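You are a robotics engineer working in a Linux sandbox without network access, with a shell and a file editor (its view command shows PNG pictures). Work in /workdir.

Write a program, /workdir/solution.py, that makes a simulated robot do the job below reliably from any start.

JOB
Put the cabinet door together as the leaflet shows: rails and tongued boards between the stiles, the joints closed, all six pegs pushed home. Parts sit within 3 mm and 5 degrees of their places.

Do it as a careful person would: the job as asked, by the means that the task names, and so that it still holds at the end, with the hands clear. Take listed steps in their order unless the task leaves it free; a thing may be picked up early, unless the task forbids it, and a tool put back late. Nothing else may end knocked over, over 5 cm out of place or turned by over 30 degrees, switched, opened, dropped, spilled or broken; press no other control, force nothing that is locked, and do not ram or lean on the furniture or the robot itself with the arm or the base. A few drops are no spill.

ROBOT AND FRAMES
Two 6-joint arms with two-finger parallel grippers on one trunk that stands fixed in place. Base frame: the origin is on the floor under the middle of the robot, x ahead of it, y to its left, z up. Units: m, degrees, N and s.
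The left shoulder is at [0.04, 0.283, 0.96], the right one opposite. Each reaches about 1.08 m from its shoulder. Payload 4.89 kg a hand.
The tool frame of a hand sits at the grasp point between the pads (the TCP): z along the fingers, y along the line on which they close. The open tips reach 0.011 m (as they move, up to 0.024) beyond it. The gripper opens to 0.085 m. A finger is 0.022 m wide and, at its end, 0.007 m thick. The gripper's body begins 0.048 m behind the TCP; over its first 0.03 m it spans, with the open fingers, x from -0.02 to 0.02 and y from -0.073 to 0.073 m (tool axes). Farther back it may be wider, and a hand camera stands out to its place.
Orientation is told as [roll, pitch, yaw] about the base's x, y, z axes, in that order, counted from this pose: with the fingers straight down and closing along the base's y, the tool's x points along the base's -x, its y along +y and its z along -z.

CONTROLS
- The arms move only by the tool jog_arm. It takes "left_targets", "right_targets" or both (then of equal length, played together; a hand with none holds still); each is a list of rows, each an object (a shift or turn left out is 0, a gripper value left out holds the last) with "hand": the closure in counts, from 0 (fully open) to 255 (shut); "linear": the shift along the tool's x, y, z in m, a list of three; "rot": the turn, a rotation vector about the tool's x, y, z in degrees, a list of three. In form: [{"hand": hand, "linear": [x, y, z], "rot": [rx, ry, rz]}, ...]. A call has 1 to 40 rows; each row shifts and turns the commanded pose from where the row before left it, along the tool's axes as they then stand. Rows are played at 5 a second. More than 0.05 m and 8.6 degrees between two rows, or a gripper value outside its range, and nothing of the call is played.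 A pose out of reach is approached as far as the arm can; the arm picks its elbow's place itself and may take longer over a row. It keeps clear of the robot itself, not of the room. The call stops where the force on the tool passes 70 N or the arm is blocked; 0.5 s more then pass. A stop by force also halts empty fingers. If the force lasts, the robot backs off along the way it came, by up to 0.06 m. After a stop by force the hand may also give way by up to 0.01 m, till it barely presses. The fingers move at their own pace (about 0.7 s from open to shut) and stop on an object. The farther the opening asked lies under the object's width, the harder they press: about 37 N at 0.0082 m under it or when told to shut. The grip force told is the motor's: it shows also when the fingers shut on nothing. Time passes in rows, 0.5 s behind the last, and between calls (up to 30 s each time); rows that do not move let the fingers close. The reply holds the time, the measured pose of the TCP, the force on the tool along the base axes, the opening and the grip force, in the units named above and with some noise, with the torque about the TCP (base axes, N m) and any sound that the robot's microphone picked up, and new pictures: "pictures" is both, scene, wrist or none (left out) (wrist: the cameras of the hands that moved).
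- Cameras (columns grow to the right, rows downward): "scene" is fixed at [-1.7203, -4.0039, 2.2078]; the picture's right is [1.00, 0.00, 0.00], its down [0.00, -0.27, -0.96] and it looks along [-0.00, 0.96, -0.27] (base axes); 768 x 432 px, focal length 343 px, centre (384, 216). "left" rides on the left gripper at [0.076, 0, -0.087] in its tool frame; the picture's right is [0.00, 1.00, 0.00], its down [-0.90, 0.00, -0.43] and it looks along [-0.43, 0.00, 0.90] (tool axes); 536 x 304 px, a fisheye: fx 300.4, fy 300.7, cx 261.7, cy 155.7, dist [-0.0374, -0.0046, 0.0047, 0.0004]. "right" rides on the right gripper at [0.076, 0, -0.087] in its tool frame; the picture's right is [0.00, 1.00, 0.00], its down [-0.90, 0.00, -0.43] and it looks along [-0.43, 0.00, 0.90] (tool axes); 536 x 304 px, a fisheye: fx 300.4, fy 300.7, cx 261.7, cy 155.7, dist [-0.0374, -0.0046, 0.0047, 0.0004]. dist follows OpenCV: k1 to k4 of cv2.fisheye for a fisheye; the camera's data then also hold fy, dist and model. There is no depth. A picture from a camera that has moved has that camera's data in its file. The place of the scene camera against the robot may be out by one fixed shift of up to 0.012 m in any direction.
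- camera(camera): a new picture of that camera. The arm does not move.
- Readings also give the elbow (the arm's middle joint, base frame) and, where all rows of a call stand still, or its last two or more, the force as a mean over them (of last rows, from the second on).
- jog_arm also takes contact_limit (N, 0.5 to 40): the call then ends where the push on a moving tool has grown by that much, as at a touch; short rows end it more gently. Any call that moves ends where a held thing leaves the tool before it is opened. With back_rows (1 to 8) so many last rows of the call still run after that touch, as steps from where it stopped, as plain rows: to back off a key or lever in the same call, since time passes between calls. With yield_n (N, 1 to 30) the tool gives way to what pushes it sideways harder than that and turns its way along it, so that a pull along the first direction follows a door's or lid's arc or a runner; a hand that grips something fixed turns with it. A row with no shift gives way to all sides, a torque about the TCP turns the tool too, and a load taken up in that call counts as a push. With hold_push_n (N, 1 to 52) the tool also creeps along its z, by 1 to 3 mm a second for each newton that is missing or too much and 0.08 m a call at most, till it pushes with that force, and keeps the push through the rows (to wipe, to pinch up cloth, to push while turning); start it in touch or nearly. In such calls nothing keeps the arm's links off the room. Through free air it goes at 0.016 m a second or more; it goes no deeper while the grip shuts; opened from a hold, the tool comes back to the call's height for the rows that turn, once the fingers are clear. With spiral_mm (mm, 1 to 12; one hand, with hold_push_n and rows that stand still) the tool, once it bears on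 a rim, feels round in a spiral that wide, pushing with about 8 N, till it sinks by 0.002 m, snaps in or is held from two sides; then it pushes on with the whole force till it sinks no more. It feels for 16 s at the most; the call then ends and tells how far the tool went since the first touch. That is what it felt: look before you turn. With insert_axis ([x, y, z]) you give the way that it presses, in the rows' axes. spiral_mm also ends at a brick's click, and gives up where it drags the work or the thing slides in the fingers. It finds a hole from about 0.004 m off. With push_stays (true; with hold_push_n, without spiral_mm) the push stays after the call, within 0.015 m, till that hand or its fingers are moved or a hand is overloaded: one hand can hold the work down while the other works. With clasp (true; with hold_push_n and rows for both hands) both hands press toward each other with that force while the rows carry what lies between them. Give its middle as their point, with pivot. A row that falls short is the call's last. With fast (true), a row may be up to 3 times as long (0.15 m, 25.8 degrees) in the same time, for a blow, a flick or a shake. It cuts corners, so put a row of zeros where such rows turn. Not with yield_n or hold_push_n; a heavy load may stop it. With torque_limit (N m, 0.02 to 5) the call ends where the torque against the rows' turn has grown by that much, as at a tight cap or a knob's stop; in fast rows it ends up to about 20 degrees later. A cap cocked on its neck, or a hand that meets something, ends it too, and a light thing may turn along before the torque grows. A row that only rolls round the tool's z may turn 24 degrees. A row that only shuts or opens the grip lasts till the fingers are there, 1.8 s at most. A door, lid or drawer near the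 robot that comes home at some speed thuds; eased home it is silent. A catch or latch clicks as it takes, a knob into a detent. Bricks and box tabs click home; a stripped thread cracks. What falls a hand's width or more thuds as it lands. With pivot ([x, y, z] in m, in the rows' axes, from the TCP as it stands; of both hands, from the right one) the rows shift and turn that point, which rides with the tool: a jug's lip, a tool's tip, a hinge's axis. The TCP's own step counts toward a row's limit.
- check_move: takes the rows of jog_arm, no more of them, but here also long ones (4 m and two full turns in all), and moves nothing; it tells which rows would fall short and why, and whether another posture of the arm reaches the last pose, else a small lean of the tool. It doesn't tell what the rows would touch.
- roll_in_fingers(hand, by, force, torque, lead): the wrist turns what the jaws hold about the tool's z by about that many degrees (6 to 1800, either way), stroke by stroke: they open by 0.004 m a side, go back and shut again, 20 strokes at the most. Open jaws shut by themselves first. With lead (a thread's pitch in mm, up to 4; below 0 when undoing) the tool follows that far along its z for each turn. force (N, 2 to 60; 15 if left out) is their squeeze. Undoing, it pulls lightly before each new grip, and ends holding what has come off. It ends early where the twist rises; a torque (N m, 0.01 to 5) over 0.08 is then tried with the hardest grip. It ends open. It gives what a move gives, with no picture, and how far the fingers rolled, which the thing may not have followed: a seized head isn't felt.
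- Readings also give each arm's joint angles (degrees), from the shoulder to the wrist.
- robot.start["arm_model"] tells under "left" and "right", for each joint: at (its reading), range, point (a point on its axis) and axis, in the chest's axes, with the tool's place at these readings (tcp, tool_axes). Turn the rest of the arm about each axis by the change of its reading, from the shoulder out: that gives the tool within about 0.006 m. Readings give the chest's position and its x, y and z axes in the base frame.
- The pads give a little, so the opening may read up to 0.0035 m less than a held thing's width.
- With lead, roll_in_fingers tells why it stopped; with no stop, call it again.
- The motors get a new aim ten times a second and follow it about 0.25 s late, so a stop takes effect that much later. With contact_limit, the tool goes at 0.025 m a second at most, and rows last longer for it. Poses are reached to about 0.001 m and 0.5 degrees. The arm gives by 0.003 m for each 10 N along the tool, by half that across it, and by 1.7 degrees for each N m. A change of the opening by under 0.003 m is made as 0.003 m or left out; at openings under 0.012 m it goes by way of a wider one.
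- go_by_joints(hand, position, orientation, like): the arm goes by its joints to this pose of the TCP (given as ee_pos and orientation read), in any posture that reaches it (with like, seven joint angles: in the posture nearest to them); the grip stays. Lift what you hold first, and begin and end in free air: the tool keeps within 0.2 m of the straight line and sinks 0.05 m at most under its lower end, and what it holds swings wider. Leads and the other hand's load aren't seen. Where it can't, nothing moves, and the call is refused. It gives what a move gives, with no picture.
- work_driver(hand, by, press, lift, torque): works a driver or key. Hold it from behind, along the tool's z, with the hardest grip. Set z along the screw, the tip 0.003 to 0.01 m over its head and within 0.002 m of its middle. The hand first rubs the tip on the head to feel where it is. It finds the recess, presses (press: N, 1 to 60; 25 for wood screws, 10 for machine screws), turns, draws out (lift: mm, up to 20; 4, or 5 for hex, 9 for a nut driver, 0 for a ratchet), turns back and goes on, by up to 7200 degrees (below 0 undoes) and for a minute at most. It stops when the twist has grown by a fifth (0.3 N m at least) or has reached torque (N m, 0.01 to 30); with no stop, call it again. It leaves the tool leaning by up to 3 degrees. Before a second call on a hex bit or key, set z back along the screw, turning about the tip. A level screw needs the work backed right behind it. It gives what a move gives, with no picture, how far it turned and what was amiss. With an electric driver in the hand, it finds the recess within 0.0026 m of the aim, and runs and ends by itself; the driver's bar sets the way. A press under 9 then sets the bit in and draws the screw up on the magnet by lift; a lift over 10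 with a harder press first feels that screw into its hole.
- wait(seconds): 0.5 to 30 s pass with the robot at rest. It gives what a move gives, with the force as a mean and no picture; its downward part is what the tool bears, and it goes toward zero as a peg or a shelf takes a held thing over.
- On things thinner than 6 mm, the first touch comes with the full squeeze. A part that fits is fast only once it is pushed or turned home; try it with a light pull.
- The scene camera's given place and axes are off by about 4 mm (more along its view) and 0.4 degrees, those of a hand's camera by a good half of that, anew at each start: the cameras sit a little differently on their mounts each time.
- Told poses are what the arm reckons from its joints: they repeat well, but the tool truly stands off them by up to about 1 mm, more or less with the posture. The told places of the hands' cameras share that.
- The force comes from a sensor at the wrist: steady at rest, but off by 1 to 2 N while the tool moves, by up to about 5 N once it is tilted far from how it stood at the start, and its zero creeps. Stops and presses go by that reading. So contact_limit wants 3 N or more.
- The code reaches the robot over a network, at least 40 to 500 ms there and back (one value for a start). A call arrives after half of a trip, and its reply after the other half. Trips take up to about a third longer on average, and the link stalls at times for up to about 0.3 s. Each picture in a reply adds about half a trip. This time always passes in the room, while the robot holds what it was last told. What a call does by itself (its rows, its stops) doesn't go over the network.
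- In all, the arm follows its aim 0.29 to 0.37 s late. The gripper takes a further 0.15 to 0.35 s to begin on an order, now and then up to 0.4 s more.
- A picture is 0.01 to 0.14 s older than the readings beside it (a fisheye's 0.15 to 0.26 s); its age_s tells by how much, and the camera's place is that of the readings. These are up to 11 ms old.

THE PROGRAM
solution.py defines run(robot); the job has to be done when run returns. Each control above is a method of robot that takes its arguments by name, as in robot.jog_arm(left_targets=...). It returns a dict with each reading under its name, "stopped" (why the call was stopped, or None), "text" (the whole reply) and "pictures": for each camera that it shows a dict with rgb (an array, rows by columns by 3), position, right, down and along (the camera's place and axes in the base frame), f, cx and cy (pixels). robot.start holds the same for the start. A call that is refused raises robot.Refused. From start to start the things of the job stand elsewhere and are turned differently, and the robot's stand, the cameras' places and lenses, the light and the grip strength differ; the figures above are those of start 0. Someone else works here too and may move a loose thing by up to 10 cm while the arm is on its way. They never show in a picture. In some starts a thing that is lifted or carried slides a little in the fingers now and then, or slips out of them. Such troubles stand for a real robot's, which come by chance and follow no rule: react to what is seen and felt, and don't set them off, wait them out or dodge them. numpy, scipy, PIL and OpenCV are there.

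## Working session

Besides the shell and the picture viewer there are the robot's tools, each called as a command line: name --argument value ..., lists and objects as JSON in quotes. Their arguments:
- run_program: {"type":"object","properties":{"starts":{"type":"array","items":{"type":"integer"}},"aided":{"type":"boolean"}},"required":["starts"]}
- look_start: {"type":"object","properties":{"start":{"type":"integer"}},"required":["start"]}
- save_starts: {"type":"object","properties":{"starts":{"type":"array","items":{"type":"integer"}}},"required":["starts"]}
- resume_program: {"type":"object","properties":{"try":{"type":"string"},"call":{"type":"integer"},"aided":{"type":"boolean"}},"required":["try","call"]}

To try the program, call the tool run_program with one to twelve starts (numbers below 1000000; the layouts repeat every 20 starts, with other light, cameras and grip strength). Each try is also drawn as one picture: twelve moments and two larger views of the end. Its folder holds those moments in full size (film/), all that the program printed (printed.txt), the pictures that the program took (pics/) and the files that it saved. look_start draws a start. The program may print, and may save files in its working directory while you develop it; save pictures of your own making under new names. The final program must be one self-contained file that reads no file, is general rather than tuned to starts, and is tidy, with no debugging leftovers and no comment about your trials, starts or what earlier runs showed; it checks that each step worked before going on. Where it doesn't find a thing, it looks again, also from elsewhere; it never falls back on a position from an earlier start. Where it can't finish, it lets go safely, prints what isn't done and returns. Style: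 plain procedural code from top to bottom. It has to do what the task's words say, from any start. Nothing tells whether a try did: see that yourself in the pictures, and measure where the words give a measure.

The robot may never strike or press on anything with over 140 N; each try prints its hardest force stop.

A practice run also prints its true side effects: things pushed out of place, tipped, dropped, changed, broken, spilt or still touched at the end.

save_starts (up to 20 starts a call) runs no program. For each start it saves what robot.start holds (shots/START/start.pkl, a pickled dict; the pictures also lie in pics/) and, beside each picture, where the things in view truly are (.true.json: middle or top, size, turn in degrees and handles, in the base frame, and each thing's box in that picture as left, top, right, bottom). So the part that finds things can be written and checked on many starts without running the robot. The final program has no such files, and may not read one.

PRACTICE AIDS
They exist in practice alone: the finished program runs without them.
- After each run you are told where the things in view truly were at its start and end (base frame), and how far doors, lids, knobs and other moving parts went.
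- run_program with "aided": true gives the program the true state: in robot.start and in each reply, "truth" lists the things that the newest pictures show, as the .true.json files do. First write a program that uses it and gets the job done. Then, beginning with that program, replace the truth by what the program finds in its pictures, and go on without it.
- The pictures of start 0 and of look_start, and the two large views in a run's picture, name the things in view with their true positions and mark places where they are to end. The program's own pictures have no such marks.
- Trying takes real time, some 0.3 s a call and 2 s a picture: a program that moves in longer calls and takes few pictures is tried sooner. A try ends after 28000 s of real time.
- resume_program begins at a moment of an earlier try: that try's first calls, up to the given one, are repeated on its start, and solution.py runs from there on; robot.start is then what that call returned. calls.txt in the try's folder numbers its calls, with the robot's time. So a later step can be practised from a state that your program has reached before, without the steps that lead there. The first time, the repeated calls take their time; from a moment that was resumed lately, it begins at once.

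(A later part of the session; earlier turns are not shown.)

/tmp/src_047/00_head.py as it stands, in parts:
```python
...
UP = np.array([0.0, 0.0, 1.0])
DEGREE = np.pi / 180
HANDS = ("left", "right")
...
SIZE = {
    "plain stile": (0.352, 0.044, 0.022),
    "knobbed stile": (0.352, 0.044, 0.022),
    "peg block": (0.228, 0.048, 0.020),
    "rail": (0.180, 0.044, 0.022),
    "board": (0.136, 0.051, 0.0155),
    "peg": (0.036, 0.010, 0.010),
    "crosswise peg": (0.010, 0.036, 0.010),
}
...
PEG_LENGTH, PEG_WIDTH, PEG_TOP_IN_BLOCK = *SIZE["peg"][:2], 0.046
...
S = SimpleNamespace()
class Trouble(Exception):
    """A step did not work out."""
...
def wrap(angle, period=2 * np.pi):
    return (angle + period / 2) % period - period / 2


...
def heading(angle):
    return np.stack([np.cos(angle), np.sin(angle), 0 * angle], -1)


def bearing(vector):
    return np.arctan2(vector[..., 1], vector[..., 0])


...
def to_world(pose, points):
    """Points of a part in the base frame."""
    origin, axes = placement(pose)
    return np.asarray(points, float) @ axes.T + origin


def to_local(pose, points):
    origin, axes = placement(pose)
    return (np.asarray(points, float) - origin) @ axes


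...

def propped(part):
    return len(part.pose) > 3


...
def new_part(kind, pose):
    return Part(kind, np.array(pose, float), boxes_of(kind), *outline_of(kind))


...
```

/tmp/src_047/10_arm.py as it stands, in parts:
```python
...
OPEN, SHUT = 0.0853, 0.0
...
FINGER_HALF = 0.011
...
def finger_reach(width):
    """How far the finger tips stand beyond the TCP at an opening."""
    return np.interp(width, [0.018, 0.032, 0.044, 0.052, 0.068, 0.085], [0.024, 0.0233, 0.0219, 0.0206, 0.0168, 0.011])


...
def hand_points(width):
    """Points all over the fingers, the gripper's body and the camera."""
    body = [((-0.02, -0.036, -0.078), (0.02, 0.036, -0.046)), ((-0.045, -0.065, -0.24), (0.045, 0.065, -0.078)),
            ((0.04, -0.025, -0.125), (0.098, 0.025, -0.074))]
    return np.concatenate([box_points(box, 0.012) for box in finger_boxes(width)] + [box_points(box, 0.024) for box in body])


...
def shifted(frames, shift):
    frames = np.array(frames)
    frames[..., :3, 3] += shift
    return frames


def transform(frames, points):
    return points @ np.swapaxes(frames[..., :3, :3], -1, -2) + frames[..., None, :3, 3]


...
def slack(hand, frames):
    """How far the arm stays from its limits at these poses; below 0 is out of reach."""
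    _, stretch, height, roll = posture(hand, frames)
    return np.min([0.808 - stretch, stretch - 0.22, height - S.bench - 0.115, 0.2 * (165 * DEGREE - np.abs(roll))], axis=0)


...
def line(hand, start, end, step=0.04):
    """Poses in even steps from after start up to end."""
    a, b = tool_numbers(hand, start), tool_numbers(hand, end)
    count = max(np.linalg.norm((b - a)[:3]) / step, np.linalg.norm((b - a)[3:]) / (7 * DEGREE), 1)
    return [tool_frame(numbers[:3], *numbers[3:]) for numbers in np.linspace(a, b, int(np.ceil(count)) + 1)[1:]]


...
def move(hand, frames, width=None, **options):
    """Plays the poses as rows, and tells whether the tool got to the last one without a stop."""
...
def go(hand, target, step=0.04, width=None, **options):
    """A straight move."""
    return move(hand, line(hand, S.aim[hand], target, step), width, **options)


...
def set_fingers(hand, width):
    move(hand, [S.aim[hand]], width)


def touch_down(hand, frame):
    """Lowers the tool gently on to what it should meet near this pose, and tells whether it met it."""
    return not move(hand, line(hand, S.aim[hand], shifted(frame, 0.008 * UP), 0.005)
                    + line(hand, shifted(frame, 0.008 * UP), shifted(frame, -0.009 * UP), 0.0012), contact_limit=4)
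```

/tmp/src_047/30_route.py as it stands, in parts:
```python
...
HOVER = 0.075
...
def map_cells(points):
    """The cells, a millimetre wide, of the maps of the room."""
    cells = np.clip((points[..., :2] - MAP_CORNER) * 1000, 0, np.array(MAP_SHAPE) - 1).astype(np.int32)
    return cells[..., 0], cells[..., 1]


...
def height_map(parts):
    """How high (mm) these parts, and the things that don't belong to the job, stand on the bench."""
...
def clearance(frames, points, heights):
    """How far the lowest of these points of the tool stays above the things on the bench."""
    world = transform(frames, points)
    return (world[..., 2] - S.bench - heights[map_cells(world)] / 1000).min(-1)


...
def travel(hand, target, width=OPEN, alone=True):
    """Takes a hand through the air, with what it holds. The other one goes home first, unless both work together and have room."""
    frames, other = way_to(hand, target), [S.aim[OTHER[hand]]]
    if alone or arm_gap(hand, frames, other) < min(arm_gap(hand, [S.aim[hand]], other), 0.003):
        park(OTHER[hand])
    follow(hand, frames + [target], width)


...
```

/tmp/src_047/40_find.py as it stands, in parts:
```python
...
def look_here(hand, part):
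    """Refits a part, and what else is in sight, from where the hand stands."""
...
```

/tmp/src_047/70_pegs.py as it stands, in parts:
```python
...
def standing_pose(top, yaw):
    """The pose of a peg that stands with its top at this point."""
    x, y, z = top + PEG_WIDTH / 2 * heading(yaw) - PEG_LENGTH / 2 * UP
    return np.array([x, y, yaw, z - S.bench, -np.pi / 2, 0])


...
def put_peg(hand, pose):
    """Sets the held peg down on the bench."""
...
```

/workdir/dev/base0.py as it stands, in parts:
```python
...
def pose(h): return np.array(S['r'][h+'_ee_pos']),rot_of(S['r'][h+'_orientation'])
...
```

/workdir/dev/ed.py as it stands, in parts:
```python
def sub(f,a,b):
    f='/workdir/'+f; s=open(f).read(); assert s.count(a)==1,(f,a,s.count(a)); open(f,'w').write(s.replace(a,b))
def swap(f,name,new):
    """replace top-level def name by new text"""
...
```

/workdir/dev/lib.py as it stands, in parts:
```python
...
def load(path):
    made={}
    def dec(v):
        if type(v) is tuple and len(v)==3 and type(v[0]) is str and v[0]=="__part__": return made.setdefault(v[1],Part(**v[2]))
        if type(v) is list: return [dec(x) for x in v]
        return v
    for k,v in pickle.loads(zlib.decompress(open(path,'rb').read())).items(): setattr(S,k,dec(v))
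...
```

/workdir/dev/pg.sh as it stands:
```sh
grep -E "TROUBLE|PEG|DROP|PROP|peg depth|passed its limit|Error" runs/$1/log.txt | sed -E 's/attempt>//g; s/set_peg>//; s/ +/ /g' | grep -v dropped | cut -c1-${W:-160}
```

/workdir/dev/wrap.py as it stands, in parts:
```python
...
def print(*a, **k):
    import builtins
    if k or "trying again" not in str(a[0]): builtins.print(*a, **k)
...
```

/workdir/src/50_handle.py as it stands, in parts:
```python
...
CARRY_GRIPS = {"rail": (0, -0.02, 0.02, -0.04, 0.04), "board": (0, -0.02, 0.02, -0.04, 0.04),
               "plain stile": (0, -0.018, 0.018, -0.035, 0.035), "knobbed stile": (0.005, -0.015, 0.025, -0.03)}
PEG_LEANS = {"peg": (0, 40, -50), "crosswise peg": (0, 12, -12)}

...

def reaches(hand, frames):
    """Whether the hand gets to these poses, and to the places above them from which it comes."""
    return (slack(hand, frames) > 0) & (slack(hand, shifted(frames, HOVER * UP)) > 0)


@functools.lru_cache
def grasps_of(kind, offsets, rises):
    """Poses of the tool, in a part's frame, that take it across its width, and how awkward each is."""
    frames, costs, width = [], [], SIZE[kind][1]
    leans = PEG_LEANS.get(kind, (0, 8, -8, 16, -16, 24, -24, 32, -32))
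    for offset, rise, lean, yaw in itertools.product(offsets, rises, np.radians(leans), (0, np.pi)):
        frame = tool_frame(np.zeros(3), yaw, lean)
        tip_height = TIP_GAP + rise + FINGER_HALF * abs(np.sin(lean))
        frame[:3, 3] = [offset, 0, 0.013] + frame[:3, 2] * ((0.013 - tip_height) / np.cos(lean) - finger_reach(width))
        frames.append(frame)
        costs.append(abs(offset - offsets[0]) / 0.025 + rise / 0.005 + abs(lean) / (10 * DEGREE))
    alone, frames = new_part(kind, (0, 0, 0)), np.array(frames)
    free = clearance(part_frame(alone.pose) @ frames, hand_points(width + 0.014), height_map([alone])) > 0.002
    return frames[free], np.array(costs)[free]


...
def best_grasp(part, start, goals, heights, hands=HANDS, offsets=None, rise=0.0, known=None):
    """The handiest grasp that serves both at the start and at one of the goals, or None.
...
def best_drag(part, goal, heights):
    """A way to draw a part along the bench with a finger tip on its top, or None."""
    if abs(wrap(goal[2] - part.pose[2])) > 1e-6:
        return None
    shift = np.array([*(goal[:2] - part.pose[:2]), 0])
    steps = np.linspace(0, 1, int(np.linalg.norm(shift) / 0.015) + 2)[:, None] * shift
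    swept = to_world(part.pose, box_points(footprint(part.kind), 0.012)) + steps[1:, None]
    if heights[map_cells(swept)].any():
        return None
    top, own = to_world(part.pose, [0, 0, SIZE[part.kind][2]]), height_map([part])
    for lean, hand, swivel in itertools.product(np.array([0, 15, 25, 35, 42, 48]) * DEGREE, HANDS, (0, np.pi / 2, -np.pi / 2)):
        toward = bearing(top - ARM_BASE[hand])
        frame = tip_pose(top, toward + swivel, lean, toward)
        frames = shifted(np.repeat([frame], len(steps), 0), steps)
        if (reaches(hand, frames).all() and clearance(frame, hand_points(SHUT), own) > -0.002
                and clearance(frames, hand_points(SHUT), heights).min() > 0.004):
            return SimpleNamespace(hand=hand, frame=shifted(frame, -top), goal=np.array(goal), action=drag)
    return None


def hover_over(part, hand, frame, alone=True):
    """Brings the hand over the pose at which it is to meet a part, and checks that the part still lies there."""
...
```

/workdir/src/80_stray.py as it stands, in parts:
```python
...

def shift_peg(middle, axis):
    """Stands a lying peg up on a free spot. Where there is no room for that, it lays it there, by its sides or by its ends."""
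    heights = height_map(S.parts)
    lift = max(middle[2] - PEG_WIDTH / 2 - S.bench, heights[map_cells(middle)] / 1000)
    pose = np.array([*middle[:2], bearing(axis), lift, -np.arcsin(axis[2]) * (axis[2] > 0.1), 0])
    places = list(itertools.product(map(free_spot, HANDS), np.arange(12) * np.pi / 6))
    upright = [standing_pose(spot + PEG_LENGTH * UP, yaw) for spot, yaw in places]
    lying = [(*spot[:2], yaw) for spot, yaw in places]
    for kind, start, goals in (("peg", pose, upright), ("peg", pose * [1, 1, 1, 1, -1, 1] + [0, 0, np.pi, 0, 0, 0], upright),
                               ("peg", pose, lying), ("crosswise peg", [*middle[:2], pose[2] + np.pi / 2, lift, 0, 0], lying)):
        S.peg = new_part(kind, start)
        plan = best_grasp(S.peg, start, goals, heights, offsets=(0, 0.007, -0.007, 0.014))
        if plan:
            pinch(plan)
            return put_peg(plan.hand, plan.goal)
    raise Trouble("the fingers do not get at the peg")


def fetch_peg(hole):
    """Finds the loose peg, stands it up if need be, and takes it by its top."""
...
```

```bash
cd /workdir && cat src/60_fit.py
```

```text
# ---------------------------------------------------------------- joining the parts

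# Where the parts belong, in the frame of the plain stile.
SEATS = {
    "rail": [(x, 0.082, np.pi / 2) for x in JOINTS],
    "board": [(x, 0.082, np.pi / 2) for x in (0.100, 0.048, -0.100, -0.048)],
    "knobbed stile": [(0, 0.164, np.pi)],
}
# start: how far out from its seat a part is laid down. gate: how far out it is when it catches on a corner.
# end: how far out the fingers let go of it. grips: where they hold it. face, top: how far from its middle and
# how high the face is that is then pressed. width, force: the opening and the push for that.
# sag: how far the hand bears down for each newton, against riding up.
FEEDS = {
    "rail": SimpleNamespace(start=0.040, gate=0.027, end=0.0, grips=(0.04, -0.04, 0.025, -0.025),
                            face=0.090, top=TENON_TOP, width=0.013, force=52, sag=0.00011),
    "board": SimpleNamespace(start=0.144, gate=0.120, end=0.070, grips=(0.04, -0.04),
                             face=0.068, top=TENON_TIP, width=0.020, force=38, sag=0.00011),
    "knobbed stile": SimpleNamespace(start=0.040, gate=0.027, end=0.012, grips=(-0.036, 0.036, -0.05),
                                     face=0.022, top=0.022, width=0.016, force=52, sag=0.00019),
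}
BACKING_WIDTH, SPREAD_WIDTH = 0.07, 0.034
# How far the backing hand may stand off the line of the push, and lean. Too much of both would fold a finger tip.
STANCES = ((0, 27), (0, 20), (0, 12), (0, 34), (0.015, 12), (0.015, 20), (0.015, 27), (0, 41), (0.028, 12), (0.028, 20), (0.015, 34))
GIVE = 0.0007  # m for each newton, of both arms together


def choose_site():
    """Picks the plain stile's place along the bench's near edge: clear of the peg block and handy for both arms."""
    yard = Part("yard", np.zeros(3), [((-0.199, -0.05, 0), (0.199, 0.23, 0))], None, None)
    outlines = [(part, to_world(part.pose, part.points)) for part in S.parts if not part.kind.endswith("stile")]
    best = np.inf, None
    for side in np.arange(-0.25, 0.25, 0.005):
        yard.pose = compose([*S.hub[:2], S.ahead - np.pi / 2], (side, 0.005, 0))
        cost = max(np.linalg.norm(centre_of(yard) - ARM_BASE[hand]) for hand in HANDS)
        cost += sum(1 if part.kind == "peg block" else 0.02 for part, points in outlines if covered([yard], points).any())
        best = min(best, (cost, tuple(yard.pose)))
    S.site = np.array(best[1])
    S.hub = to_world(S.site, [0, 0.06, 0])


def stile_is_bare():
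    return len(S.door.boxes) == 1 and all(part.offset is None for part in S.parts)


def lay_stile():
    """Brings the plain stile to its place, as long as nothing has entered it."""
    off = relative(S.site, S.door.pose)
    if stile_is_bare() and (np.hypot(*off[:2]) > 0.008 or abs(off[2]) > 2 * DEGREE):
        bring(S.door, [S.site])


def stile_has_moved(hand):
    """Whether the camera of the hand that backs the plain stile shows it off its pose."""
    views, stile = [take_view(hand)], new_part("plain stile", S.door.pose)
    fit(views, [stile], known_parts(S.door))
    share, shown = match(views, stile, known_parts(S.door))
    return shown > 0 and (share < FAIR_MATCH or abs(relative(S.door.pose, stile.pose)[0]) > 0.003)


def outward():
    """The direction from the plain stile toward the knobbed one."""
    return heading(S.door.pose[2] + np.pi / 2)


def seat_poses(kind, seat, side=0.0, out=0.0):
    """The poses of a part that stands so far off its seat; rails and boards fit either way round."""
    flips = (0,) if kind.endswith("stile") else (0, np.pi)
    return [compose(S.door.pose, np.add(seat, (side, out, flip))) for flip in flips]


def seat_pose(part, seat, side=0.0, out=0.0):
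    return min(seat_poses(part.kind, seat, side, out), key=lambda pose: abs(wrap(pose[2] - part.pose[2])))


def seat_error(part, seat):
    """How far a part stands from its seat: along the stile, out from it, and in its turn."""
    error = relative(S.door.pose, part.pose) - seat
    error[2] = wrap(error[2], 2 * np.pi if part.kind.endswith("stile") else np.pi)
    return error


def in_line(part, seat):
    """Whether a part lies on the way along which it slides into its seat."""
    side, out, turned = seat_error(part, seat)
    return abs(side) < 0.008 and -0.005 < out < FEEDS[part.kind].start + 0.007 and abs(turned) < 5 * DEGREE


def pressing_hand(x):
    """The hand that works on the far side of the door at this place along the stile."""
    return min(HANDS, key=lambda hand: np.linalg.norm(to_world(S.door.pose, [x, 0.2, 0]) - ARM_BASE[hand]))


def most_upright(hand, frames):
    """The first of these poses that the hand reaches with ease, or else the one that it reaches best."""
    return max(frames, key=lambda f: min(slack(hand, f), slack(hand, shifted(f, HOVER * UP)), 0.01))


def finger_pose(x, face, lean, width, top=None):
    """The tool's pose at which its finger tips just touch the back of the plain stile,
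    or, from the far side, a face of this height."""
    frame = tool_frame(np.zeros(3), np.pi / 2, lean)
    height = TIP_GAP + FINGER_HALF * np.sin(lean)
    if top is None:
        y = face - FINGER_HALF * np.cos(lean)
    else:
        y = face + FINGER_HALF / np.cos(lean) + (top - height) * np.tan(lean)
    frame[:3, 3] = [x, y, height] - frame[:3, 2] * finger_reach(width)
    return part_frame(S.door.pose) @ frame


def backing_pose(hand, x, offset, spread, busy):
    """Where a hand with its fingers so far spread can stand at x along the plain stile, while the other works at the busy poses.

    The offset counts from the stile's back. If the hand stands well already, it stays.
    """
    busy, heights, options = [*busy, *shifted(busy, HOVER * UP)], height_map(parts_of("peg block")), []
    for shift, lean in STANCES:
        frame = shifted(finger_pose(np.clip(x - shift * SIDE[hand], -0.132, 0.132), -0.022, lean * DEGREE, spread), offset)
        frames = np.array([frame, shifted(frame, HOVER * UP - 0.008 * outward())])
        room = min(arm_gap(hand, frames, busy), slack(hand, frames).min(), 0.005)
        room -= 0.1 * (clearance(frame, hand_points(spread), heights) < 0)
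        stays = bool(S.backing) and np.abs(frame - S.backing.frame).max() < 0.007 and room > 0.002
        options.append((stays, room, frame))
    return max(options, key=lambda option: option[:2])[::2]


def take_positions(hand, busy, width, x, lead=-0.001, on_top=False):
    """Brings one hand over the first of the poses at which it is to work, and the other one to the plain stile.

    That one stands behind the stile and pushes it forward by lead, or else holds it down with its fingers shut.
    """
    backer, offset, retreat, spread = OTHER[hand], lead * outward(), -(0.009 + lead) * outward(), BACKING_WIDTH
    if on_top:
        offset, retreat, spread = 0.036 * outward() + 0.006 * UP, 0.02 * UP, SHUT
    stays, frame = backing_pose(backer, x, offset, spread, busy)
    if not stays:
        stand_back(backer)
    travel(hand, shifted(busy[0], HOVER * UP), width, alone=False)
    if not S.backing:
        travel(backer, shifted(frame, retreat + HOVER * UP), spread, alone=False)
        close_in(backer, shifted(frame, retreat), spread)
    S.backing = SimpleNamespace(hand=backer, frame=frame, retreat=retreat)
    go(backer, frame, 0.004)


def relocate(views, part, poses):
    """Fits a part from where it should be, then from other poses, and keeps the one that the views bear out best."""
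    trials, before = [], part.pose
    for part.pose in poses:
        fit(views, [part], known_parts(part))
        share, shown = match(views, part, known_parts())
        if share > (GOOD_MATCH if trials else FAIR_MATCH):
            trials.append((share + 0.5 * (shown > 0), tuple(part.pose)))
        trials.append((0, tuple(before)))
        if share > 0.75 and shown > 0:
            break
    score, pose = max(trials)
    part.pose, part.lost = np.array(pose), score == 0


def relocate_door(views):
    relocate(views, S.door, [compose(S.door.pose, (x, y, 0)) for x in (0, -0.007, 0.007) for y in (0, -0.007, 0.007)])
    move_along()
    if S.door.lost:
        raise Trouble("the door is not where it was")


def true_up(views, others):
    """Takes the door's pose from the plain stile alone, as the rails may stand a little askew."""
    stile = new_part("plain stile", S.door.pose)
    fit(views, [stile], [replace(S.door, boxes=S.door.boxes[1:]), *others], reaches=(0.004, 0.003, 0.002, 0.002))
    S.door.pose = stile.pose


def inspect(part, seat):
    """Looks at a part and the door together, so that they are measured against each other."""
    way, out, offset = FEEDS[part.kind], seat_error(part, seat)[1], relative(S.door.pose, part.pose)
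    shifts = sorted(np.arange(0, way.start + 0.01, 0.007) - out, key=abs)
    for swivel in np.array([0, 40, -40]) * DEGREE:
        middle = to_world(S.door.pose, [seat[0], 0.07 + out / 2, 0])
        views = views_of(middle, 0.24, hands=[pressing_hand(seat[0])], swivel=swivel)
        relocate_door(views)
        relocate(views, part, [compose(S.door.pose, offset + [0, shift, 0]) for shift in shifts])
        if not part.lost:
            true_up(views, [part])
            part.offset = relative(S.door.pose, part.pose) if seat_error(part, seat)[1] < way.gate - 0.004 else None
            return update(views, parts_but(part, S.door))
    part.offset = None
    raise Trouble(f"the {part.kind} is not where it was")


def widen_gap(hand, seat):
    """Spreads the fingers between an outer board and the middle rail, at both ends, so that the inner board finds room."""
    frames = [finger_pose(seat[0] + 0.0005 * np.sign(seat[0]), 0.115, lean * DEGREE, SPREAD_WIDTH, 0.01) for lean in (0, 8, 16, 24)]
    far = most_upright(hand, shifted(frames, 0.004 * UP))
    near = shifted(far, -0.07 * outward())
    travel(hand, shifted(near, HOVER * UP), 0.014)
    close_in(hand, near, 0.014)
    for width, onward in ((SPREAD_WIDTH - 0.002, far), (SPREAD_WIDTH, shifted(far, HOVER * UP))):
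        set_fingers(hand, width)
        set_fingers(hand, 0.02)
        go(hand, onward, 0.012)


def slide(hand, seat, offsets, sag=0.0, **options):
    """Slides the held part through these offsets (side, out) from its seat, and tells the push that it then meets."""
    held, frames, before = S.held[hand], [S.aim[hand]], tool_force(hand)
    for offset in offsets:
        corner = shifted(part_frame(seat_pose(held.part, seat, *offset)) @ held.grasp, -sag * UP)
        frames += [frames[-1]] + line(hand, frames[-1], corner, 0.004)
    arrived = move(hand, frames[2:], **options)
    held.part.pose = pose_in_hand(hand)
    return (tool_force(hand) - before) @ outward() if arrived else np.inf


def thread_board(hand, seat):
    """Leads a board past the corners of its neighbours, and tells whether that worked.

    The outer board of a bay passes with room to spare and is then laid against its rail. The inner one feels for its gap.
    """
    way, outer = FEEDS["board"], np.sign(seat[0]) / 1000
    if abs(seat[0]) > 0.07:
        path = [(-3 * outer, way.start), (-3 * outer, way.gate - 0.006), (1.5 * outer, way.gate - 0.008), (outer, way.end)]
        return slide(hand, seat, path, contact_limit=15) < 10
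    for side in outer * np.array([0, 0.9, -0.9, 1.8, -1.8]):
        slide(hand, seat, [(side, way.gate + 0.012)], contact_limit=10)
        if slide(hand, seat, [(side, way.gate - 0.01)]) < 4.5:
            return slide(hand, seat, [(side, way.end)], contact_limit=15) < 10
    return False


def take_for_sliding(part, seat, out, on_top=False, rise=0.0):
    """Grips a part that is to slide until it stands so far out from its seat, with the other hand at the door.

    The gripping hand's close views don't overrule how part and door have been measured against each other.
    """
    hand, way, goal = pressing_hand(seat[0]), FEEDS[part.kind], seat_pose(part, seat, 0, out)
    grips = tuple(g for g in way.grips if g * heading(goal[2]) @ outward() > -0.01)
    plan = best_grasp(part, part.pose, [goal], height_map(parts_but(part, S.door)), [hand], grips, rise)
    if not plan:
        raise Trouble(f"no grasp to slide the {part.kind}")
    busy = [part_frame(pose) @ plan.grasp for pose in (part.pose, goal)]
    take_positions(hand, busy, OPEN, to_local(S.door.pose, busy[1][:3, 3])[0], on_top=on_top)
    door, before, plan.widths = S.door.pose, part.pose, np.minimum(plan.widths, SIZE[part.kind][1] + 0.015)
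    grip(part, plan, alone=False)
    S.door.pose, lengthwise = door, relative(before, part.pose)[0]
    if abs(lengthwise) < 0.004:
        take_hold(hand, part, shifted(S.held[hand].grasp, [lengthwise, 0, 0]))
    return hand


def feed(part, seat, side):
    """Slides a part that lies in front of its seat toward it, and tells whether it is ready to be pressed home."""
    way, ready = FEEDS[part.kind], True
    hand = take_for_sliding(part, seat, way.end)
    if stile_is_bare() and stile_has_moved(OTHER[hand]):
        let_go(hand, SIZE[part.kind][1] + 0.007)
        S.door.lost = True
        raise Trouble("the plain stile has moved")
    if part.kind == "board":
        ready = thread_board(hand, seat)
    else:
        slide(hand, seat, [(side, way.start - 0.002), (side, way.end)], 0.0008, contact_limit=25)
    side, out, _ = seat_error(part, seat)
    caught = not ready and out > way.gate - 0.014
    if caught:
        slide(hand, seat, [(side, way.start)], contact_limit=15)
    let_go(hand, SIZE[part.kind][1] + 0.007)
    part.offset = None if caught else relative(S.door.pose, part.pose)
    if caught and abs(seat[0]) < 0.07:
        widen_gap(hand, seat)
    return ready


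def draw_back(part, seat):
    """Pulls a rail or a board that has caught on its way in back to where it started."""
    start = FEEDS[part.kind].start
    hand = take_for_sliding(part, seat, start, on_top=True)
    slide(hand, seat, [(seat_error(part, seat)[0], start + 0.005), (0, start)])
    let_go(hand, SIZE[part.kind][1] + 0.007)


def shift_stile(part, seat, side):
    """Frees the knobbed stile from a tenon's corner by shifting it along its length, as a pull would draw rails out with it."""
    hand = take_for_sliding(part, seat, seat_error(part, seat)[1], on_top=True, rise=0.012)
    for _ in range(4):
        part.pose = pose_in_hand(hand)
        mouth = to_local(S.door.pose, to_world(part.pose, [0, SIZE[part.kind][1] / 2, 0]))
        go(hand, shifted(S.aim[hand], (side - mouth[0]) * heading(S.door.pose[2])), 0.002)
    let_go(hand, SIZE[part.kind][1] + 0.007)


def press(part, seat, x, out, force):
    """Pushes a part that stands at most so far out toward its seat, against the other hand, until the push has this force.

    The other hand first makes up for what the door has given way so far. A firm push also sets the part square.
    """
    hand, way = pressing_hand(x), FEEDS[part.kind]
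    lead = np.clip(0.002 - relative(S.site, compose(S.door.pose, (x, 0, 0)))[1], 0, 0.004)
    face, rest = seat[1] + way.face + lead + 0.007, out if out < 0.04 else 0.005
    far, near = (most_upright(hand, [finger_pose(x, face + gap, lean * DEGREE, way.width, way.top) for lean in (0, 8, 16, 24, 30)])
                 for gap in (out, rest))
    take_positions(hand, [far, near, shifted(near, -(rest + 0.007) * outward())], way.width, x, lead)
    close_in(hand, far, way.width)
    idle, push, depth, arrived = tool_force(hand), 0, 0, True
    if rest < out:
        go(hand, near, 0.005, contact_limit=10)
    start = S.aim[hand]
    while arrived and push < force - 4 and depth < rest + 0.02 + GIVE * force:
        depth += min(GIVE * (force - push), 0.022)
        sag = way.sag * min(push + 12, force)
        arrived = go(hand, shifted(start, -depth * outward() - sag * UP), 0.0045)
        push = max((tool_force(hand) - idle) @ outward(), 0)
    free = shifted(S.aim[hand], (0.007 + GIVE * push) * outward())
    free[2, 3] = start[2, 3]
    move(hand, line(hand, S.aim[hand], free, 0.006) + [free] + line(hand, free, shifted(free, HOVER * UP), 0.025))
    part.pose = seat_pose(part, seat)
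    part.offset = relative(S.door.pose, part.pose)


def square_rails():
    """Presses again on any rail whose free tenon has been pushed aside."""
    for _ in range(5):
        views = views_of(to_world(S.door.pose, [0, 0.075, 0]), 0.24)
        relocate_door(views)
        true_up(views, [])
        rails = [new_part("rail", compose(S.door.pose, seat)) for seat in SEATS["rail"]]
        fit(views, rails, [new_part("plain stile", S.door.pose)], reaches=(0.005, 0.004, 0.003, 0.002))
        errors = [seat_error(rail, seat) for rail, seat in zip(rails, SEATS["rail"])]
        offsets = [side - TENON_HOLE * turned for side, _, turned in errors]
        worst = np.abs(offsets).argmax()
        if abs(offsets[worst]) < 0.0012:
            return
        press(rails[worst], SEATS["rail"][worst], JOINTS[worst] + offsets[worst], 0.001, 56)


def join(part, seat):
    """From now on the part counts as a piece of the door."""
    door = S.door
    part.pose = compose(door.pose, seat)
    points, normals = to_local(door.pose, to_world(part.pose, part.points)), part.normals @ turn(seat[2]).T
    own, new = exposed(door, [part]), exposed(part, [door])
    door.points = np.concatenate([door.points[own], points[new]])
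    door.normals = np.concatenate([door.normals[own], normals[new]])
    for box in part.boxes:
        corners = to_local(door.pose, to_world(part.pose, box_corners(box)))
        door.boxes.append((corners.min(0), corners.max(0)))
    S.parts.remove(part)


def fit_part(kind, seat):
    """Brings the nearest part of a kind into a seat, and sees that it is home and square.

    The knobbed stile has three joints, and if a push on its middle is not enough, it is walked in end by end.
    """
    way, sides, presses, at_end = FEEDS[kind], itertools.cycle((0, 0, 0.0012, -0.0012)), 0, False
    lay_stile()
    front = to_world(S.door.pose, [seat[0], seat[1] + way.start / 2, 0])
    part = min(parts_of(kind), key=lambda p: np.linalg.norm(centre_of(p) - front))
    for _ in range(20):
        if in_line(part, seat) or part.offset is not None:
            inspect(part, seat)
        side, out, turned = seat_error(part, seat)
        joints = np.array(JOINTS[::2] if kind == "knobbed stile" else seat[:1])
        gaps = out + (joints - seat[0]) * turned
        askew = {"rail": abs(turned) > 0.5 * DEGREE, "board": False, "knobbed stile": abs(side) > 0.0016}[kind]
        jammed = kind != "board" and presses >= 3 and gaps.max() > 0.01
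        if not in_line(part, seat) and part.offset is None:
            bring(part, seat_poses(kind, seat, -0.003 * np.sign(seat[0]) * (abs(seat[0]) == 0.1), way.start))
        elif out > way.start - 0.007:
            if feed(part, seat, next(sides)):
                press(part, seat, seat[0], 0.003 + (way.end if kind == "board" else way.gate), way.force)
        elif gaps.max() > way.gate - 0.002 or not in_line(part, seat) or jammed:
            presses = 0
            if kind == "knobbed stile":
                shift_stile(part, seat, next(sides))
                press(part, seat, 0.88 * joints[gaps.argmax()], gaps.max(), 30)
            else:
                draw_back(part, seat)
        elif gaps.max() > 0.0008 or askew:
            presses, at_end = presses + 1, kind == "knobbed stile" and (gaps.max() > 0.003 or not at_end)
            press(part, seat, 0.88 * joints[gaps.argmax()] if at_end else seat[0], max(gaps.max(), 0), min(48 + 2 * presses, 60))
        else:
            return join(part, seat)
    raise Trouble(f"the {kind} does not go home")
```

```bash
cd /workdir && cat > /tmp/mc.py <<'E'
exec(open('/workdir/dev/lib.py').read())
load('runs/047_start209/state_0584_x.bin')
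class Done(Exception): pass
def pinch(plan): raise Done((S.peg.kind, round(float(plan.grasp[0,3]),3), plan.hand, len(plan.goal)))
def tryit(m,a):
    try: shift_peg(m,a)
    except Done as d: return d.args[0]
    except Trouble: return None
t=time.time(); print(tryit(np.array([0.779,0.125,0.744]),np.array([0.747,0.665,0])),time.time()-t)
rng=np.random.default_rng(1); H=height_map(S.parts); n=0; bad=0; from collections import Counter; C=Counter()
def hmax(m,a):
    pts=m+np.linspace(-0.018,0.018,13)[:,None,None]*a+np.linspace(-0.004,0.004,3)[:,None]*np.cross(a,UP)
    return H[map_cells(pts)].max()
while n<60:
    m=to_world(S.door.pose,[rng.uniform(-0.22,0.22),rng.uniform(-0.05,0.23),0.005]); a=heading(rng.uniform(-np.pi,np.pi))
    if hmax(m,a)>0 or S.off_bench[map_cells(m)] and 0: continue
    # touching or nearly
    if max(hmax(m+0.004*heading(k*np.pi/4),a) for k in range(8))==0: continue
    n+=1; r=tryit(m,a); C[r and (r[0],r[3])]+=1
    if r is None: print('none',to_local(S.door.pose,m).round(3),round(float(np.degrees(wrap(bearing(a)-S.door.pose[2])))))
print(C,time.time()-t)
E
python3 /tmp/mc.py
```

```text
None 0.09942889213562012
none [-0.184  0.114  0.005] -74
none [0.119 0.2   0.005] 27
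none [0.188 0.166 0.005] 110
none [0.183 0.053 0.005] 113
none [0.041 0.204 0.005] 146
none [-0.115  0.202  0.005] -148
none [-0.193  0.003  0.005] 115
none [0.069 0.197 0.005] -170
Counter({('peg', 6): 25, ('crosswise peg', 3): 16, ('peg', 3): 11, None: 8}) 8.200160264968872
```

```bash
cd /workdir && cat > /tmp/ed1.py <<'E'
exec(open('/workdir/dev/ed.py').read())
sub('src/50_handle.py','''"knobbed stile": (0.005, -0.015, 0.025, -0.03)}
PEG_LEANS = {"peg": (0, 40, -50), "crosswise peg": (0, 12, -12)}''','''"knobbed stile": (0.005, -0.015, 0.025, -0.03),
               "peg": (0, 0.007, -0.007, 0.014, -0.014, 0.02, -0.02), "crosswise peg": (0, 0.004, -0.004, 0.008, -0.008)}
PEG_LEANS = {"peg": (0, 12, -12, 40, -50), "crosswise peg": (0, 12, -12)}''')
sub('src/50_handle.py','''    frames, costs, width = [], [], SIZE[kind][1]
''','''    frames, costs, (length, width, _) = [], [], SIZE[kind]
''')
sub('src/50_handle.py','''    return frames[free], np.array(costs)[free]
''','''    x, _, z = transform(frames, np.outer(np.linspace(-1, 1, 23), [FINGER_HALF, 0, 0]) + finger_reach(width) * UP).T
    usable = free & ((np.abs(x) < length / 2 - 0.0015) & (z < z.min(0) + 0.002)).any(0)
    return frames[usable], np.array(costs)[usable]
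''')
swap('src/80_stray.py','shift_peg','''
def shift_peg(middle, axis):
    """Stands a lying peg up on a free spot. Where there is no room for that, it lays it there, by its sides or by its ends."""
    heights = height_map(S.parts)
    lift = max(middle[2] - PEG_WIDTH / 2 - S.bench, heights[map_cells(middle)] / 1000)
    pose = np.array([*middle[:2], bearing(axis), lift, -np.arcsin(axis[2]) * (axis[2] > 0.1), 0])
    places = list(itertools.product(map(free_spot, HANDS), np.arange(12) * np.pi / 6))
    upright = [standing_pose(spot + PEG_LENGTH * UP, yaw) for spot, yaw in places]
    lying = [(*spot[:2], yaw) for spot, yaw in places]
    ways = [("peg", pose, upright), ("peg", pose * [1, 1, 1, 1, -1, 1] + [0, 0, np.pi, 0, 0, 0], upright), ("peg", pose, lying)]
    ways += [("crosswise peg", [*middle[:2], pose[2] + skew * DEGREE, lift, 0, 0], lying) for skew in (90, 78, 102, 66, 114)]
    for kind, start, goals in ways:
        S.peg = new_part(kind, start)
        plan = best_grasp(S.peg, start, goals, heights)
        if plan:
            pinch(plan)
            return put_peg(plan.hand, plan.goal)
    raise Trouble("the fingers do not get at the peg")
''')
E
python3 /tmp/ed1.py && sed -i 's/while n<60/while n<300/' /tmp/mc.py && python3 /tmp/mc.py; python3 - <<'E'
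exec(open('/workdir/dev/lib.py').read())
load('/workdir/runs/047_start209/state_0584_x.bin')
for k in CARRY_GRIPS:
    f,c=grasps_of(k,CARRY_GRIPS[k],(0.0,)); print(k,len(f))
E
```

```text
None 0.12456250190734863
none [-0.028  0.193  0.005] 176
none [-0.189  0.078  0.005] -133
none [-0.047  0.205  0.005] -56
Counter({('peg', 6): 151, ('crosswise peg', 3): 100, ('peg', 3): 46, None: 3}) 50.60005450248718
rail 90
board 90
plain stile 90
knobbed stile 71
peg 58
crosswise peg 22
```

```bash
cd /workdir && cat > /tmp/ed2.py <<'E'
exec(open('/workdir/dev/ed.py').read())
sub('src/00_head.py','''def propped(part):''','''def top_of(part):
    return to_world(part.pose[:3], [0, 0, SIZE[part.kind][2]])


def propped(part):''')
sub('src/50_handle.py','''    top, own = to_world(part.pose, [0, 0, SIZE[part.kind][2]]), height_map([part])''','''    top, own = top_of(part), height_map([part])''')
swap('src/50_handle.py','drag','''
def stroke(part, plan):
    """Sets a finger tip on the part under the hand, and draws it along the bench."""
    hand = plan.hand
    set_fingers(hand, SHUT)
    if not touch_down(hand, shifted(plan.frame, top_of(part))):
        part.lost = True
        raise Trouble(f"the finger missed the {part.kind}")
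    pressed = shifted(S.aim[hand], -0.002 * UP)
    drawn = shifted(pressed, [*(plan.goal[:2] - part.pose[:2]), 0])
    move(hand, [pressed] + line(hand, pressed, drawn, 0.008))
    part.pose = plan.goal
    go(hand, shifted(S.aim[hand], HOVER * UP), 0.02)
    set_fingers(hand, OPEN)


def drag(part, plan):
    hover_over(part, plan.hand, shifted(plan.frame, top_of(part)))
    stroke(part, plan)
    look_here(plan.hand, part)
''')
sub('src/80_stray.py','''            return put_peg(plan.hand, plan.goal)
    raise Trouble("the fingers do not get at the peg")
''','''            return put_peg(plan.hand, plan.goal)
    coax_peg(pose[:3], heights)
''')
sub('src/80_stray.py','''def shift_peg(middle, axis):''','''def coax_peg(pose, heights):
    """Draws a peg that the fingers cannot get round into the open, if possible along its axis."""
    S.peg = new_part("peg", pose)
    for angle in np.radians([0, 180, 30, -30, 150, -150, 60, -60, 120, -120, 90, -90]):
        plan = best_drag(S.peg, pose + 0.04 * heading(pose[2] + angle), heights)
        if plan:
            travel(plan.hand, shifted(plan.frame, top_of(S.peg) + HOVER * UP))
            return stroke(S.peg, plan)
    raise Trouble("the fingers do not get at the peg")


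def shift_peg(middle, axis):''')
E
python3 /tmp/ed2.py && cat >> /tmp/mc0.py <<'E'
E
sed -i 's/^def tryit/def travel(*a,**k): raise Done(("drag",0,a[0],0))\ndef tryit/' /tmp/mc.py && python3 /tmp/mc.py && python3 dev/build.py dev runs/047_start209/state_0584_x.bin
```

```text
None 0.18262934684753418
none [-0.028  0.193  0.005] 176
Counter({('peg', 6): 151, ('crosswise peg', 3): 100, ('peg', 3): 46, ('drag', 0): 2, None: 1}) 50.42834830284119
2232 lines
```

```bash
cd /workdir && python3 - <<'E'
exec(open('/workdir/dev/ed.py').read())
sub('src/50_handle.py','clearance(frames, hand_points(SHUT), heights).min() > 0.004','clearance(frames, hand_points(SHUT), heights).min() > 0.0025')
E
sed -i 's/while n<300/while n<3/' /tmp/mc.py; python3 /tmp/mc.py && python3 dev/build.py dev runs/047_start209/state_0584_x.bin
```

```text
('drag', 0, 'left', 0) 0.1204214096069336
Counter({('peg', 6): 3}) 0.45818328857421875
2232 lines
```

resume_program --try "047_start209" --call 584 --aided true

```text
start 209: the program ran to its end; ended at 1283 s after 48 calls; force stops 0; side effects: none; picture: runs/053_start209/film.png
truly, at the start (base frame, m): plain door stile middle [0.887, -0.048, 0.751], turned 122.0 degrees; knobbed door stile middle [0.701, -0.084, 0.764], turned -101.0 degrees; door rail middle [0.871, 0.172, 0.751], turned -89.0 degrees; door rail middle [0.842, 0.258, 0.751], turned -87.0 degrees; door rail middle [0.902, 0.338, 0.751], turned -84.0 degrees; tongued board middle [0.726, -0.313, 0.749], turned -84.0 degrees; tongued board middle [0.829, -0.491, 0.749], turned -89.0 degrees; tongued board middle [0.892, -0.312, 0.749], turned -111.0 degrees; tongued board middle [0.886, -0.413, 0.749], turned -94.0 degrees; door peg middle [0.677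, 0.357, 0.768], turned -83.0 degrees; door peg middle [0.682, 0.319, 0.768], turned -83.0 degrees; door peg middle [0.686, 0.281, 0.768], turned -83.0 degrees; door peg middle [0.691, 0.244, 0.768], turned -83.0 degrees; door peg middle [0.695, 0.206, 0.768], turned -83.0 degrees; door peg middle [0.7, 0.168, 0.768], turned -83.0 degrees; peg block middle [0.689, 0.263, 0.75], turned -83.0 degrees
truly, at the end (base frame, m): plain door stile middle [0.652, -0.061, 0.751], turned 91.0 degrees; knobbed door stile middle [0.817, -0.059, 0.764], turned 91.0 degrees; door rail middle [0.733, 0.088, 0.751], turned -89.0 degrees; door rail middle [0.735, -0.06, 0.751], turned -90.0 degrees; door rail middle [0.736, -0.208, 0.751], turned -89.0 degrees; tongued board middle [0.735, -0.109, 0.749], turned -90.0 degrees; tongued board middle [0.734, -0.013, 0.749], turned -89.0 degrees; tongued board middle [0.736, -0.161, 0.749], turned -90.0 degrees; tongued board middle [0.733, 0.039, 0.749], turned -90.0 degrees; door peg middle [0.677, 0.357, 0.768], turned -83.0 degrees; door peg middle [0.775, 0.231, 0.745], turned 91.0 degrees; door peg middle [0.809, 0.089, 0.761], turned -96.0 degrees; door peg middle [0.66, -0.209, 0.761], turned -114.0 degrees; door peg middle [0.659, -0.061, 0.761], turned -104.0 degrees; door peg middle [0.657, 0.087, 0.761], turned -85.0 degrees; peg block middle [0.689, 0.263, 0.75], turned -83.0 degrees
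Stopped: there is no way for the left hand. Not fitted: 2 x peg
calls 632 real 88
```

```bash
cd /workdir && cut -c1-190 runs/053_start209/log.txt | sed -E 's/attempt>//g' | head -90
```

```text
585 t=1188 views_of>travel>park>follow R 14  [0.4796, -0.3686, 0.9996] [0.2, 0.1, 0.1] F [0.1, 0.4, 0.6] w 0.0852   
586 t=1191 views_around>views_of>travel>follow L 15  [0.7825, 0.0346, 0.9247] [-0.1, 0.1, 70.3] F [0.0, 0.2, 0.2] w 0.0852   
587 find_peg>views_around>views_of>take_view camera left
588 t=1195 views_around>views_of>travel>follow L 14  [0.7032, 0.0671, 0.9518] [-9.9, -17.5, 1.4] F [-0.2, 0.5, -0.1] w 0.0852   
589 find_peg>views_around>views_of>take_view camera left
590 t=1199 views_around>views_of>travel>follow L 14  [0.7819, 0.0262, 0.9226] [-0.1, 0.2, -69.7] F [-0.3, 0.3, 0.6] w 0.0852   
591 find_peg>views_around>views_of>take_view camera left
     PEG 0.17 0.96 [ 0.772  0.133  0.744  0.765  0.643 -0.044] [([0.772, 0.134, 0.745], 90)] next 0.67
592 t=1211 views_around>views_of>travel>follow L 23  [0.7839, 0.1639, 0.8166] [-0.2, 0.1, 69.9] F [-0.4, 0.1, 0.6] w 0.0852   
593 find_peg>views_around>views_of>take_view camera left
594 t=1215 views_around>views_of>travel>follow L 14  [0.7649, 0.1467, 0.8466] [-7.8, -18.8, 1.2] F [-0.2, 0.7, -0.5] w 0.0852   
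595 find_peg>views_around>views_of>take_view camera left
596 t=1218 views_around>views_of>travel>follow L 14  [0.7832, 0.1022, 0.8172] [0.0, 0.2, -69.7] F [-0.6, 0.5, 0.4] w 0.0852   
597 find_peg>views_around>views_of>take_view camera left
     PEG 0.02 0.88 [0.772 0.134 0.744 0.785 0.619 0.015] [([0.772, 0.134, 0.745], 90)] next 0.72
     PEG plan peg left [-142.   11.   -1.] -> [ 89. -78.  -1.] [0.81   0.2036]
598 t=1223 pinch>pinch>travel>follow L 14  [0.7861, 0.1448, 0.844] [-0.2, -11.9, -141.7] F [-0.5, 0.3, 0.3] w 0.0852   
599 t=1225 pinch>pinch>close_in>set_fingers L 1  [0.7861, 0.1448, 0.844] [-0.2, -11.9, -141.7] F [-0.6, 0.6, 0.3] w 0.0192   
600 t=1229 shift_peg>pinch>pinch>close_in L 15 {'contact_limit': 7} [0.7864, 0.1451, 0.772] [-0.2, -11.9, -141.7] F [-0.2, 1.5, 0.0] w 0.0192   
601 t=1232 fetch_peg>shift_peg>pinch>pinch L 9 {'contact_limit': 4} [0.7864, 0.1451, 0.7664] [-0.1, -11.9, -141.7] F [-0.1, 1.6, 0.8] w 0.0192   ["stopped in row 9 (left hand): the force on 
602 t=1232 fetch_peg>shift_peg>pinch>pinch L 1  [0.7866, 0.1453, 0.7675] [-0.2, -11.9, -141.7] F [0.1, 1.3, 0.7] w 0.0192   
603 t=1234 pinch>pinch>nip>set_fingers L 1  [0.7866, 0.1453, 0.7677] [-0.1, -11.9, -141.7] F [0.2, 1.3, 1.0] w 0.0096 g44  
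604 t=1243 shift_peg>put_peg>travel>follow L 40  [0.7025, 0.2426, 0.8348] [-0.7, 68.2, 63.7] F [-0.2, 0.8, 0.1] w 0.0096 g45  
605 t=1244 shift_peg>put_peg>travel>follow L 13  [0.7019, 0.241, 0.8349] [0.0, 71.7, 73.0] F [-0.3, 0.7, 1.1] w 0.0096 g45  ['the left forearm leant on something, up to 17 N', 'stops so far:
  !! TROUBLE shift_peg>put_peg>travel>follow the left hand did not get through
606 t=1248 views_of>travel>follow L 18  [0.8056, 0.2313, 0.9535] [-0.1, -0.1, -0.2] F [-0.5, 0.2, 0.7] w 0.0096 g45  ['stops so far: 1']
607 views_of>take_view camera left
  !! TROUBLE set_peg>start_peg>travel>way_to there is no way for the left hand
608 t=1250 views_of>travel>follow L 4  [0.8016, 0.2315, 0.9523] [-0.1, -0.1, -0.2] F [0.0, 0.8, -0.4] w 0.0096 g44  ['stops so far: 1']
609 views_of>take_view camera left
  !! TROUBLE set_peg>start_peg>travel>way_to there is no way for the left hand
610 t=1252 views_of>travel>follow L 4  [0.7971, 0.2309, 0.953] [-0.1, -0.1, 0.3] F [-0.2, 1.1, -0.3] w 0.0096 g44  ['stops so far: 1']
611 views_of>take_view camera left
     match update peg block [0.6892, 0.2629, 96.7292] 1.00 0.45 (0.1 0.2 -0.3)
  !! TROUBLE set_peg>start_peg>travel>way_to there is no way for the left hand
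612 t=1254 views_of>travel>follow L 4  [0.7927, 0.2312, 0.9531] [-0.1, -0.1, 0.3] F [0.1, 1.3, 0.2] w 0.0096 g45  ['stops so far: 1']
613 views_of>take_view camera left
     match update peg block [0.6889, 0.2629, 96.7247] 1.00 0.49 (0.0 -0.1 -0.3)
  !! TROUBLE set_peg>start_peg>travel>way_to there is no way for the left hand
614 t=1256 views_of>travel>follow L 4  [0.7874, 0.2315, 0.953] [0.3, 0.3, -0.1] F [0.5, 1.0, -0.2] w 0.0096 g45  ['stops so far: 1']
615 views_of>take_view camera left
     match update peg block [0.6889, 0.263, 96.6927] 1.00 0.52 (0.0 -0.1 -0.3)
  !! TROUBLE set_peg>start_peg>travel>way_to there is no way for the left hand
616 t=1257 views_of>travel>follow L 4  [0.784, 0.231, 0.9532] [0.3, 0.3, -0.1] F [0.1, 1.2, 0.2] w 0.0096 g45  ['stops so far: 1']
617 views_of>take_view camera left
     match update peg block [0.689, 0.2631, 96.6955] 1.00 0.54 (-0.1 0.0 -0.3)
  !! TROUBLE set_peg>start_peg>travel>way_to there is no way for the left hand
618 t=1259 views_of>travel>follow L 4  [0.7799, 0.2314, 0.9527] [0.3, 0.3, -0.1] F [-0.3, 0.6, -0.3] w 0.0096 g45  ['stops so far: 1']
619 views_of>take_view camera left
     match update peg block [0.689, 0.2629, 96.6787] 1.00 0.55 (0.1 0.0 -0.3)
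  !! TROUBLE set_peg>start_peg>travel>way_to there is no way for the left hand
620 t=1261 views_of>travel>follow L 4  [0.7748, 0.2318, 0.9527] [-0.2, -0.1, -0.1] F [0.2, 0.7, 0.0] w 0.0096 g45  ['stops so far: 1']
621 views_of>take_view camera left
     match update peg block [0.6889, 0.263, 96.6804] 1.00 0.56 (-0.0 -0.1 -0.3)
  !! TROUBLE set_peg>start_peg>travel>way_to there is no way for the left hand
622 t=1263 views_of>travel>follow L 4  [0.7707, 0.2309, 0.9525] [-0.2, -0.2, -0.1] F [-1.0, 0.5, -0.1] w 0.0096 g45  ['stops so far: 1']
623 views_of>take_view camera left
     match update peg block [0.689, 0.2628, 96.6859] 1.00 0.57 (0.2 -0.1 -0.3)
  !! TROUBLE set_peg>start_peg>travel>way_to there is no way for the left hand
624 t=1264 views_of>travel>follow L 4  [0.7666, 0.2314, 0.9534] [-0.2, -0.1, -0.1] F [-0.4, 0.0, -0.3] w 0.0096 g45  ['stops so far: 1']
625 views_of>take_view camera left
     match update peg block [0.6889, 0.2627, 96.6744] 1.00 0.62 (0.3 -0.2 -0.3)
  !! TROUBLE set_peg>start_peg>travel>way_to there is no way for the left hand
626 t=1266 views_of>travel>follow L 4  [0.7623, 0.2316, 0.9529] [-0.2, -0.1, -0.1] F [-0.2, 0.5, 0.1] w 0.0096 g45  ['stops so far: 1']
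627 views_of>take_view camera left
     match update peg block [0.689, 0.263, 96.6709] 1.00 0.67 (0.0 -0.0 -0.3)
  !! TROUBLE set_peg>start_peg>travel>way_to there is no way for the left hand
628 t=1276 free_hands L 40 {'contact_limit': 7} [0.7614, 0.2313, 0.7969] [-0.2, -0.2, -0.1] F [-0.8, 0.6, 0.0] w 0.0096 g45  ['stops so far: 1']
629 t=1277 free_hands L 5 {'contact_limit': 7} [0.7616, 0.2314, 0.7773] [-0.2, -0.1, -0.1] F [0.2, 0.9, 0.0] w 0.0096 g44  ['stops so far: 1']
630 t=1279 free_hands>let_go>set_fingers L 1  [0.7617, 0.2315, 0.7774] [0.3, -0.2, -0.1] F [-0.1, 0.8, 0.3] w 0.02   ['stops so far: 1']
631 t=1280 free_hands>let_go L 4  [0.7614, 0.2315, 0.8527] [0.3, -0.2, -0.1] F [-0.3, 0.7, 0.4] w 0.02   ['stops so far: 1']
632 t=1283 park>follow L 11  [0.4795, 0.3693, 1.002] [0.2, 0.0, 0.2] F [-0.8, 0.5, 0.3] w 0.0852   ['stops so far: 1']
```

```bash
cd /workdir && grep -E "PEG|TROUBLE" runs/052_start209/log.txt | head -6 | cut -c1-160; python3 - <<'E'
exec(open('/workdir/dev/ed.py').read())
sub('src/00_head.py','''    "crosswise peg": (0.010''','''    "lying peg": (0.036, 0.010, 0.010),
    "crosswise peg": (0.010''')
sub('src/50_handle.py','''               "peg": (0, 0.007,''','''               "lying peg": (0, 0.007,''')
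sub('src/50_handle.py','''PEG_LEANS = {"peg":''','''PEG_LEANS = {"lying peg":''')
swap('src/50_handle.py','reaches','''
def reaches(hand, frames):
    """Whether the hand gets to these poses, and to the places above them from which it comes, without lying too flat."""
    return (slack(hand, frames) > 0) & (slack(hand, shifted(frames, HOVER * UP)) > 0) & (frames[..., 2, 2] < -0.55)
''')
sub('src/80_stray.py','''    ways = [("peg", pose, upright), ("peg", pose * [1, 1, 1, 1, -1, 1] + [0, 0, np.pi, 0, 0, 0], upright), ("peg", pose, lying)]
''','''    reverse = pose * [1, 1, 1, 1, -1, 1] + [0, 0, np.pi, 0, 0, 0]
    ways = [("lying peg", pose, upright), ("lying peg", reverse, upright), ("lying peg", pose, lying)]
''')
sub('src/80_stray.py','''    S.peg = new_part("peg", pose)
    for angle''','''    S.peg = new_part("lying peg", pose)
    for angle''')
E
grep -n '"peg"' src/*.py dev/wrap.py | cut -c1-170;  sed -i 's/while n<3:/while n<200:/' /tmp/mc.py; python3 /tmp/mc.py && python3 dev/build.py dev runs/047_start209/state_0584_x.bin
```

```text
     PEG 0.17 0.96 [ 0.772  0.133  0.744  0.754  0.655 -0.053] [([0.772, 0.134, 0.745], 90)] next 0.69
     PEG 0.02 0.89 [0.772 0.134 0.744 0.773 0.635 0.011] [([0.772, 0.134, 0.745], 90)] next 0.73
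     PEG plan peg left [-141.   39.   -1.] -> [ 59. -50.  -1.] [0.8075 0.2043]
  !! TROUBLE shift_peg>pinch>pinch>nip the fingers missed the peg
     PEG 0.17 0.79 [0.779 0.124 0.745 0.733 0.68  0.014] [([0.779, 0.126, 0.745], 90)] next 0.66
     PEG 0.02 0.75 [ 0.779  0.125  0.744  0.748  0.664 -0.009] [([0.779, 0.126, 0.745], 90)] next 0.43
src/00_head.py:34:    "peg": (0.036, 0.010, 0.010),
src/00_head.py:44:PEG_LENGTH, PEG_WIDTH, PEG_TOP_IN_BLOCK = *SIZE["peg"][:2], 0.046
src/70_pegs.py:40:    spots = spots_for(new_part("peg", (0, 0, 0)), barred, 0)[:, :2]
src/70_pegs.py:70:    S.peg = new_part("peg", standing_pose(top, bearing(top - ARM_BASE[hand])))
src/90_run.py:18:        S.peg = new_part("peg", compose(S.door.pose, (*hole, 0)))
src/90_run.py:59:                free_hands(keep=["peg"])
src/90_run.py:94:        kinds = [kind for kind, _ in S.steps] + ["peg"] * len(S.holes)
dev/wrap.py:136:    def b(robot): _load(robot, _BLOB, _AT); S.holes = getattr(S, "holes", list(PEG_HOLES)); S.peg_shift = getattr(S, "peg_shift", None); S.peg = getattr(S
('drag', 0, 'left', 0) 0.11764788627624512
none [-0.028  0.193  0.005] 176
Counter({('lying peg', 6): 79, ('crosswise peg', 3): 71, ('lying peg', 3): 49, None: 1}) 34.88263154029846
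2234 lines
```

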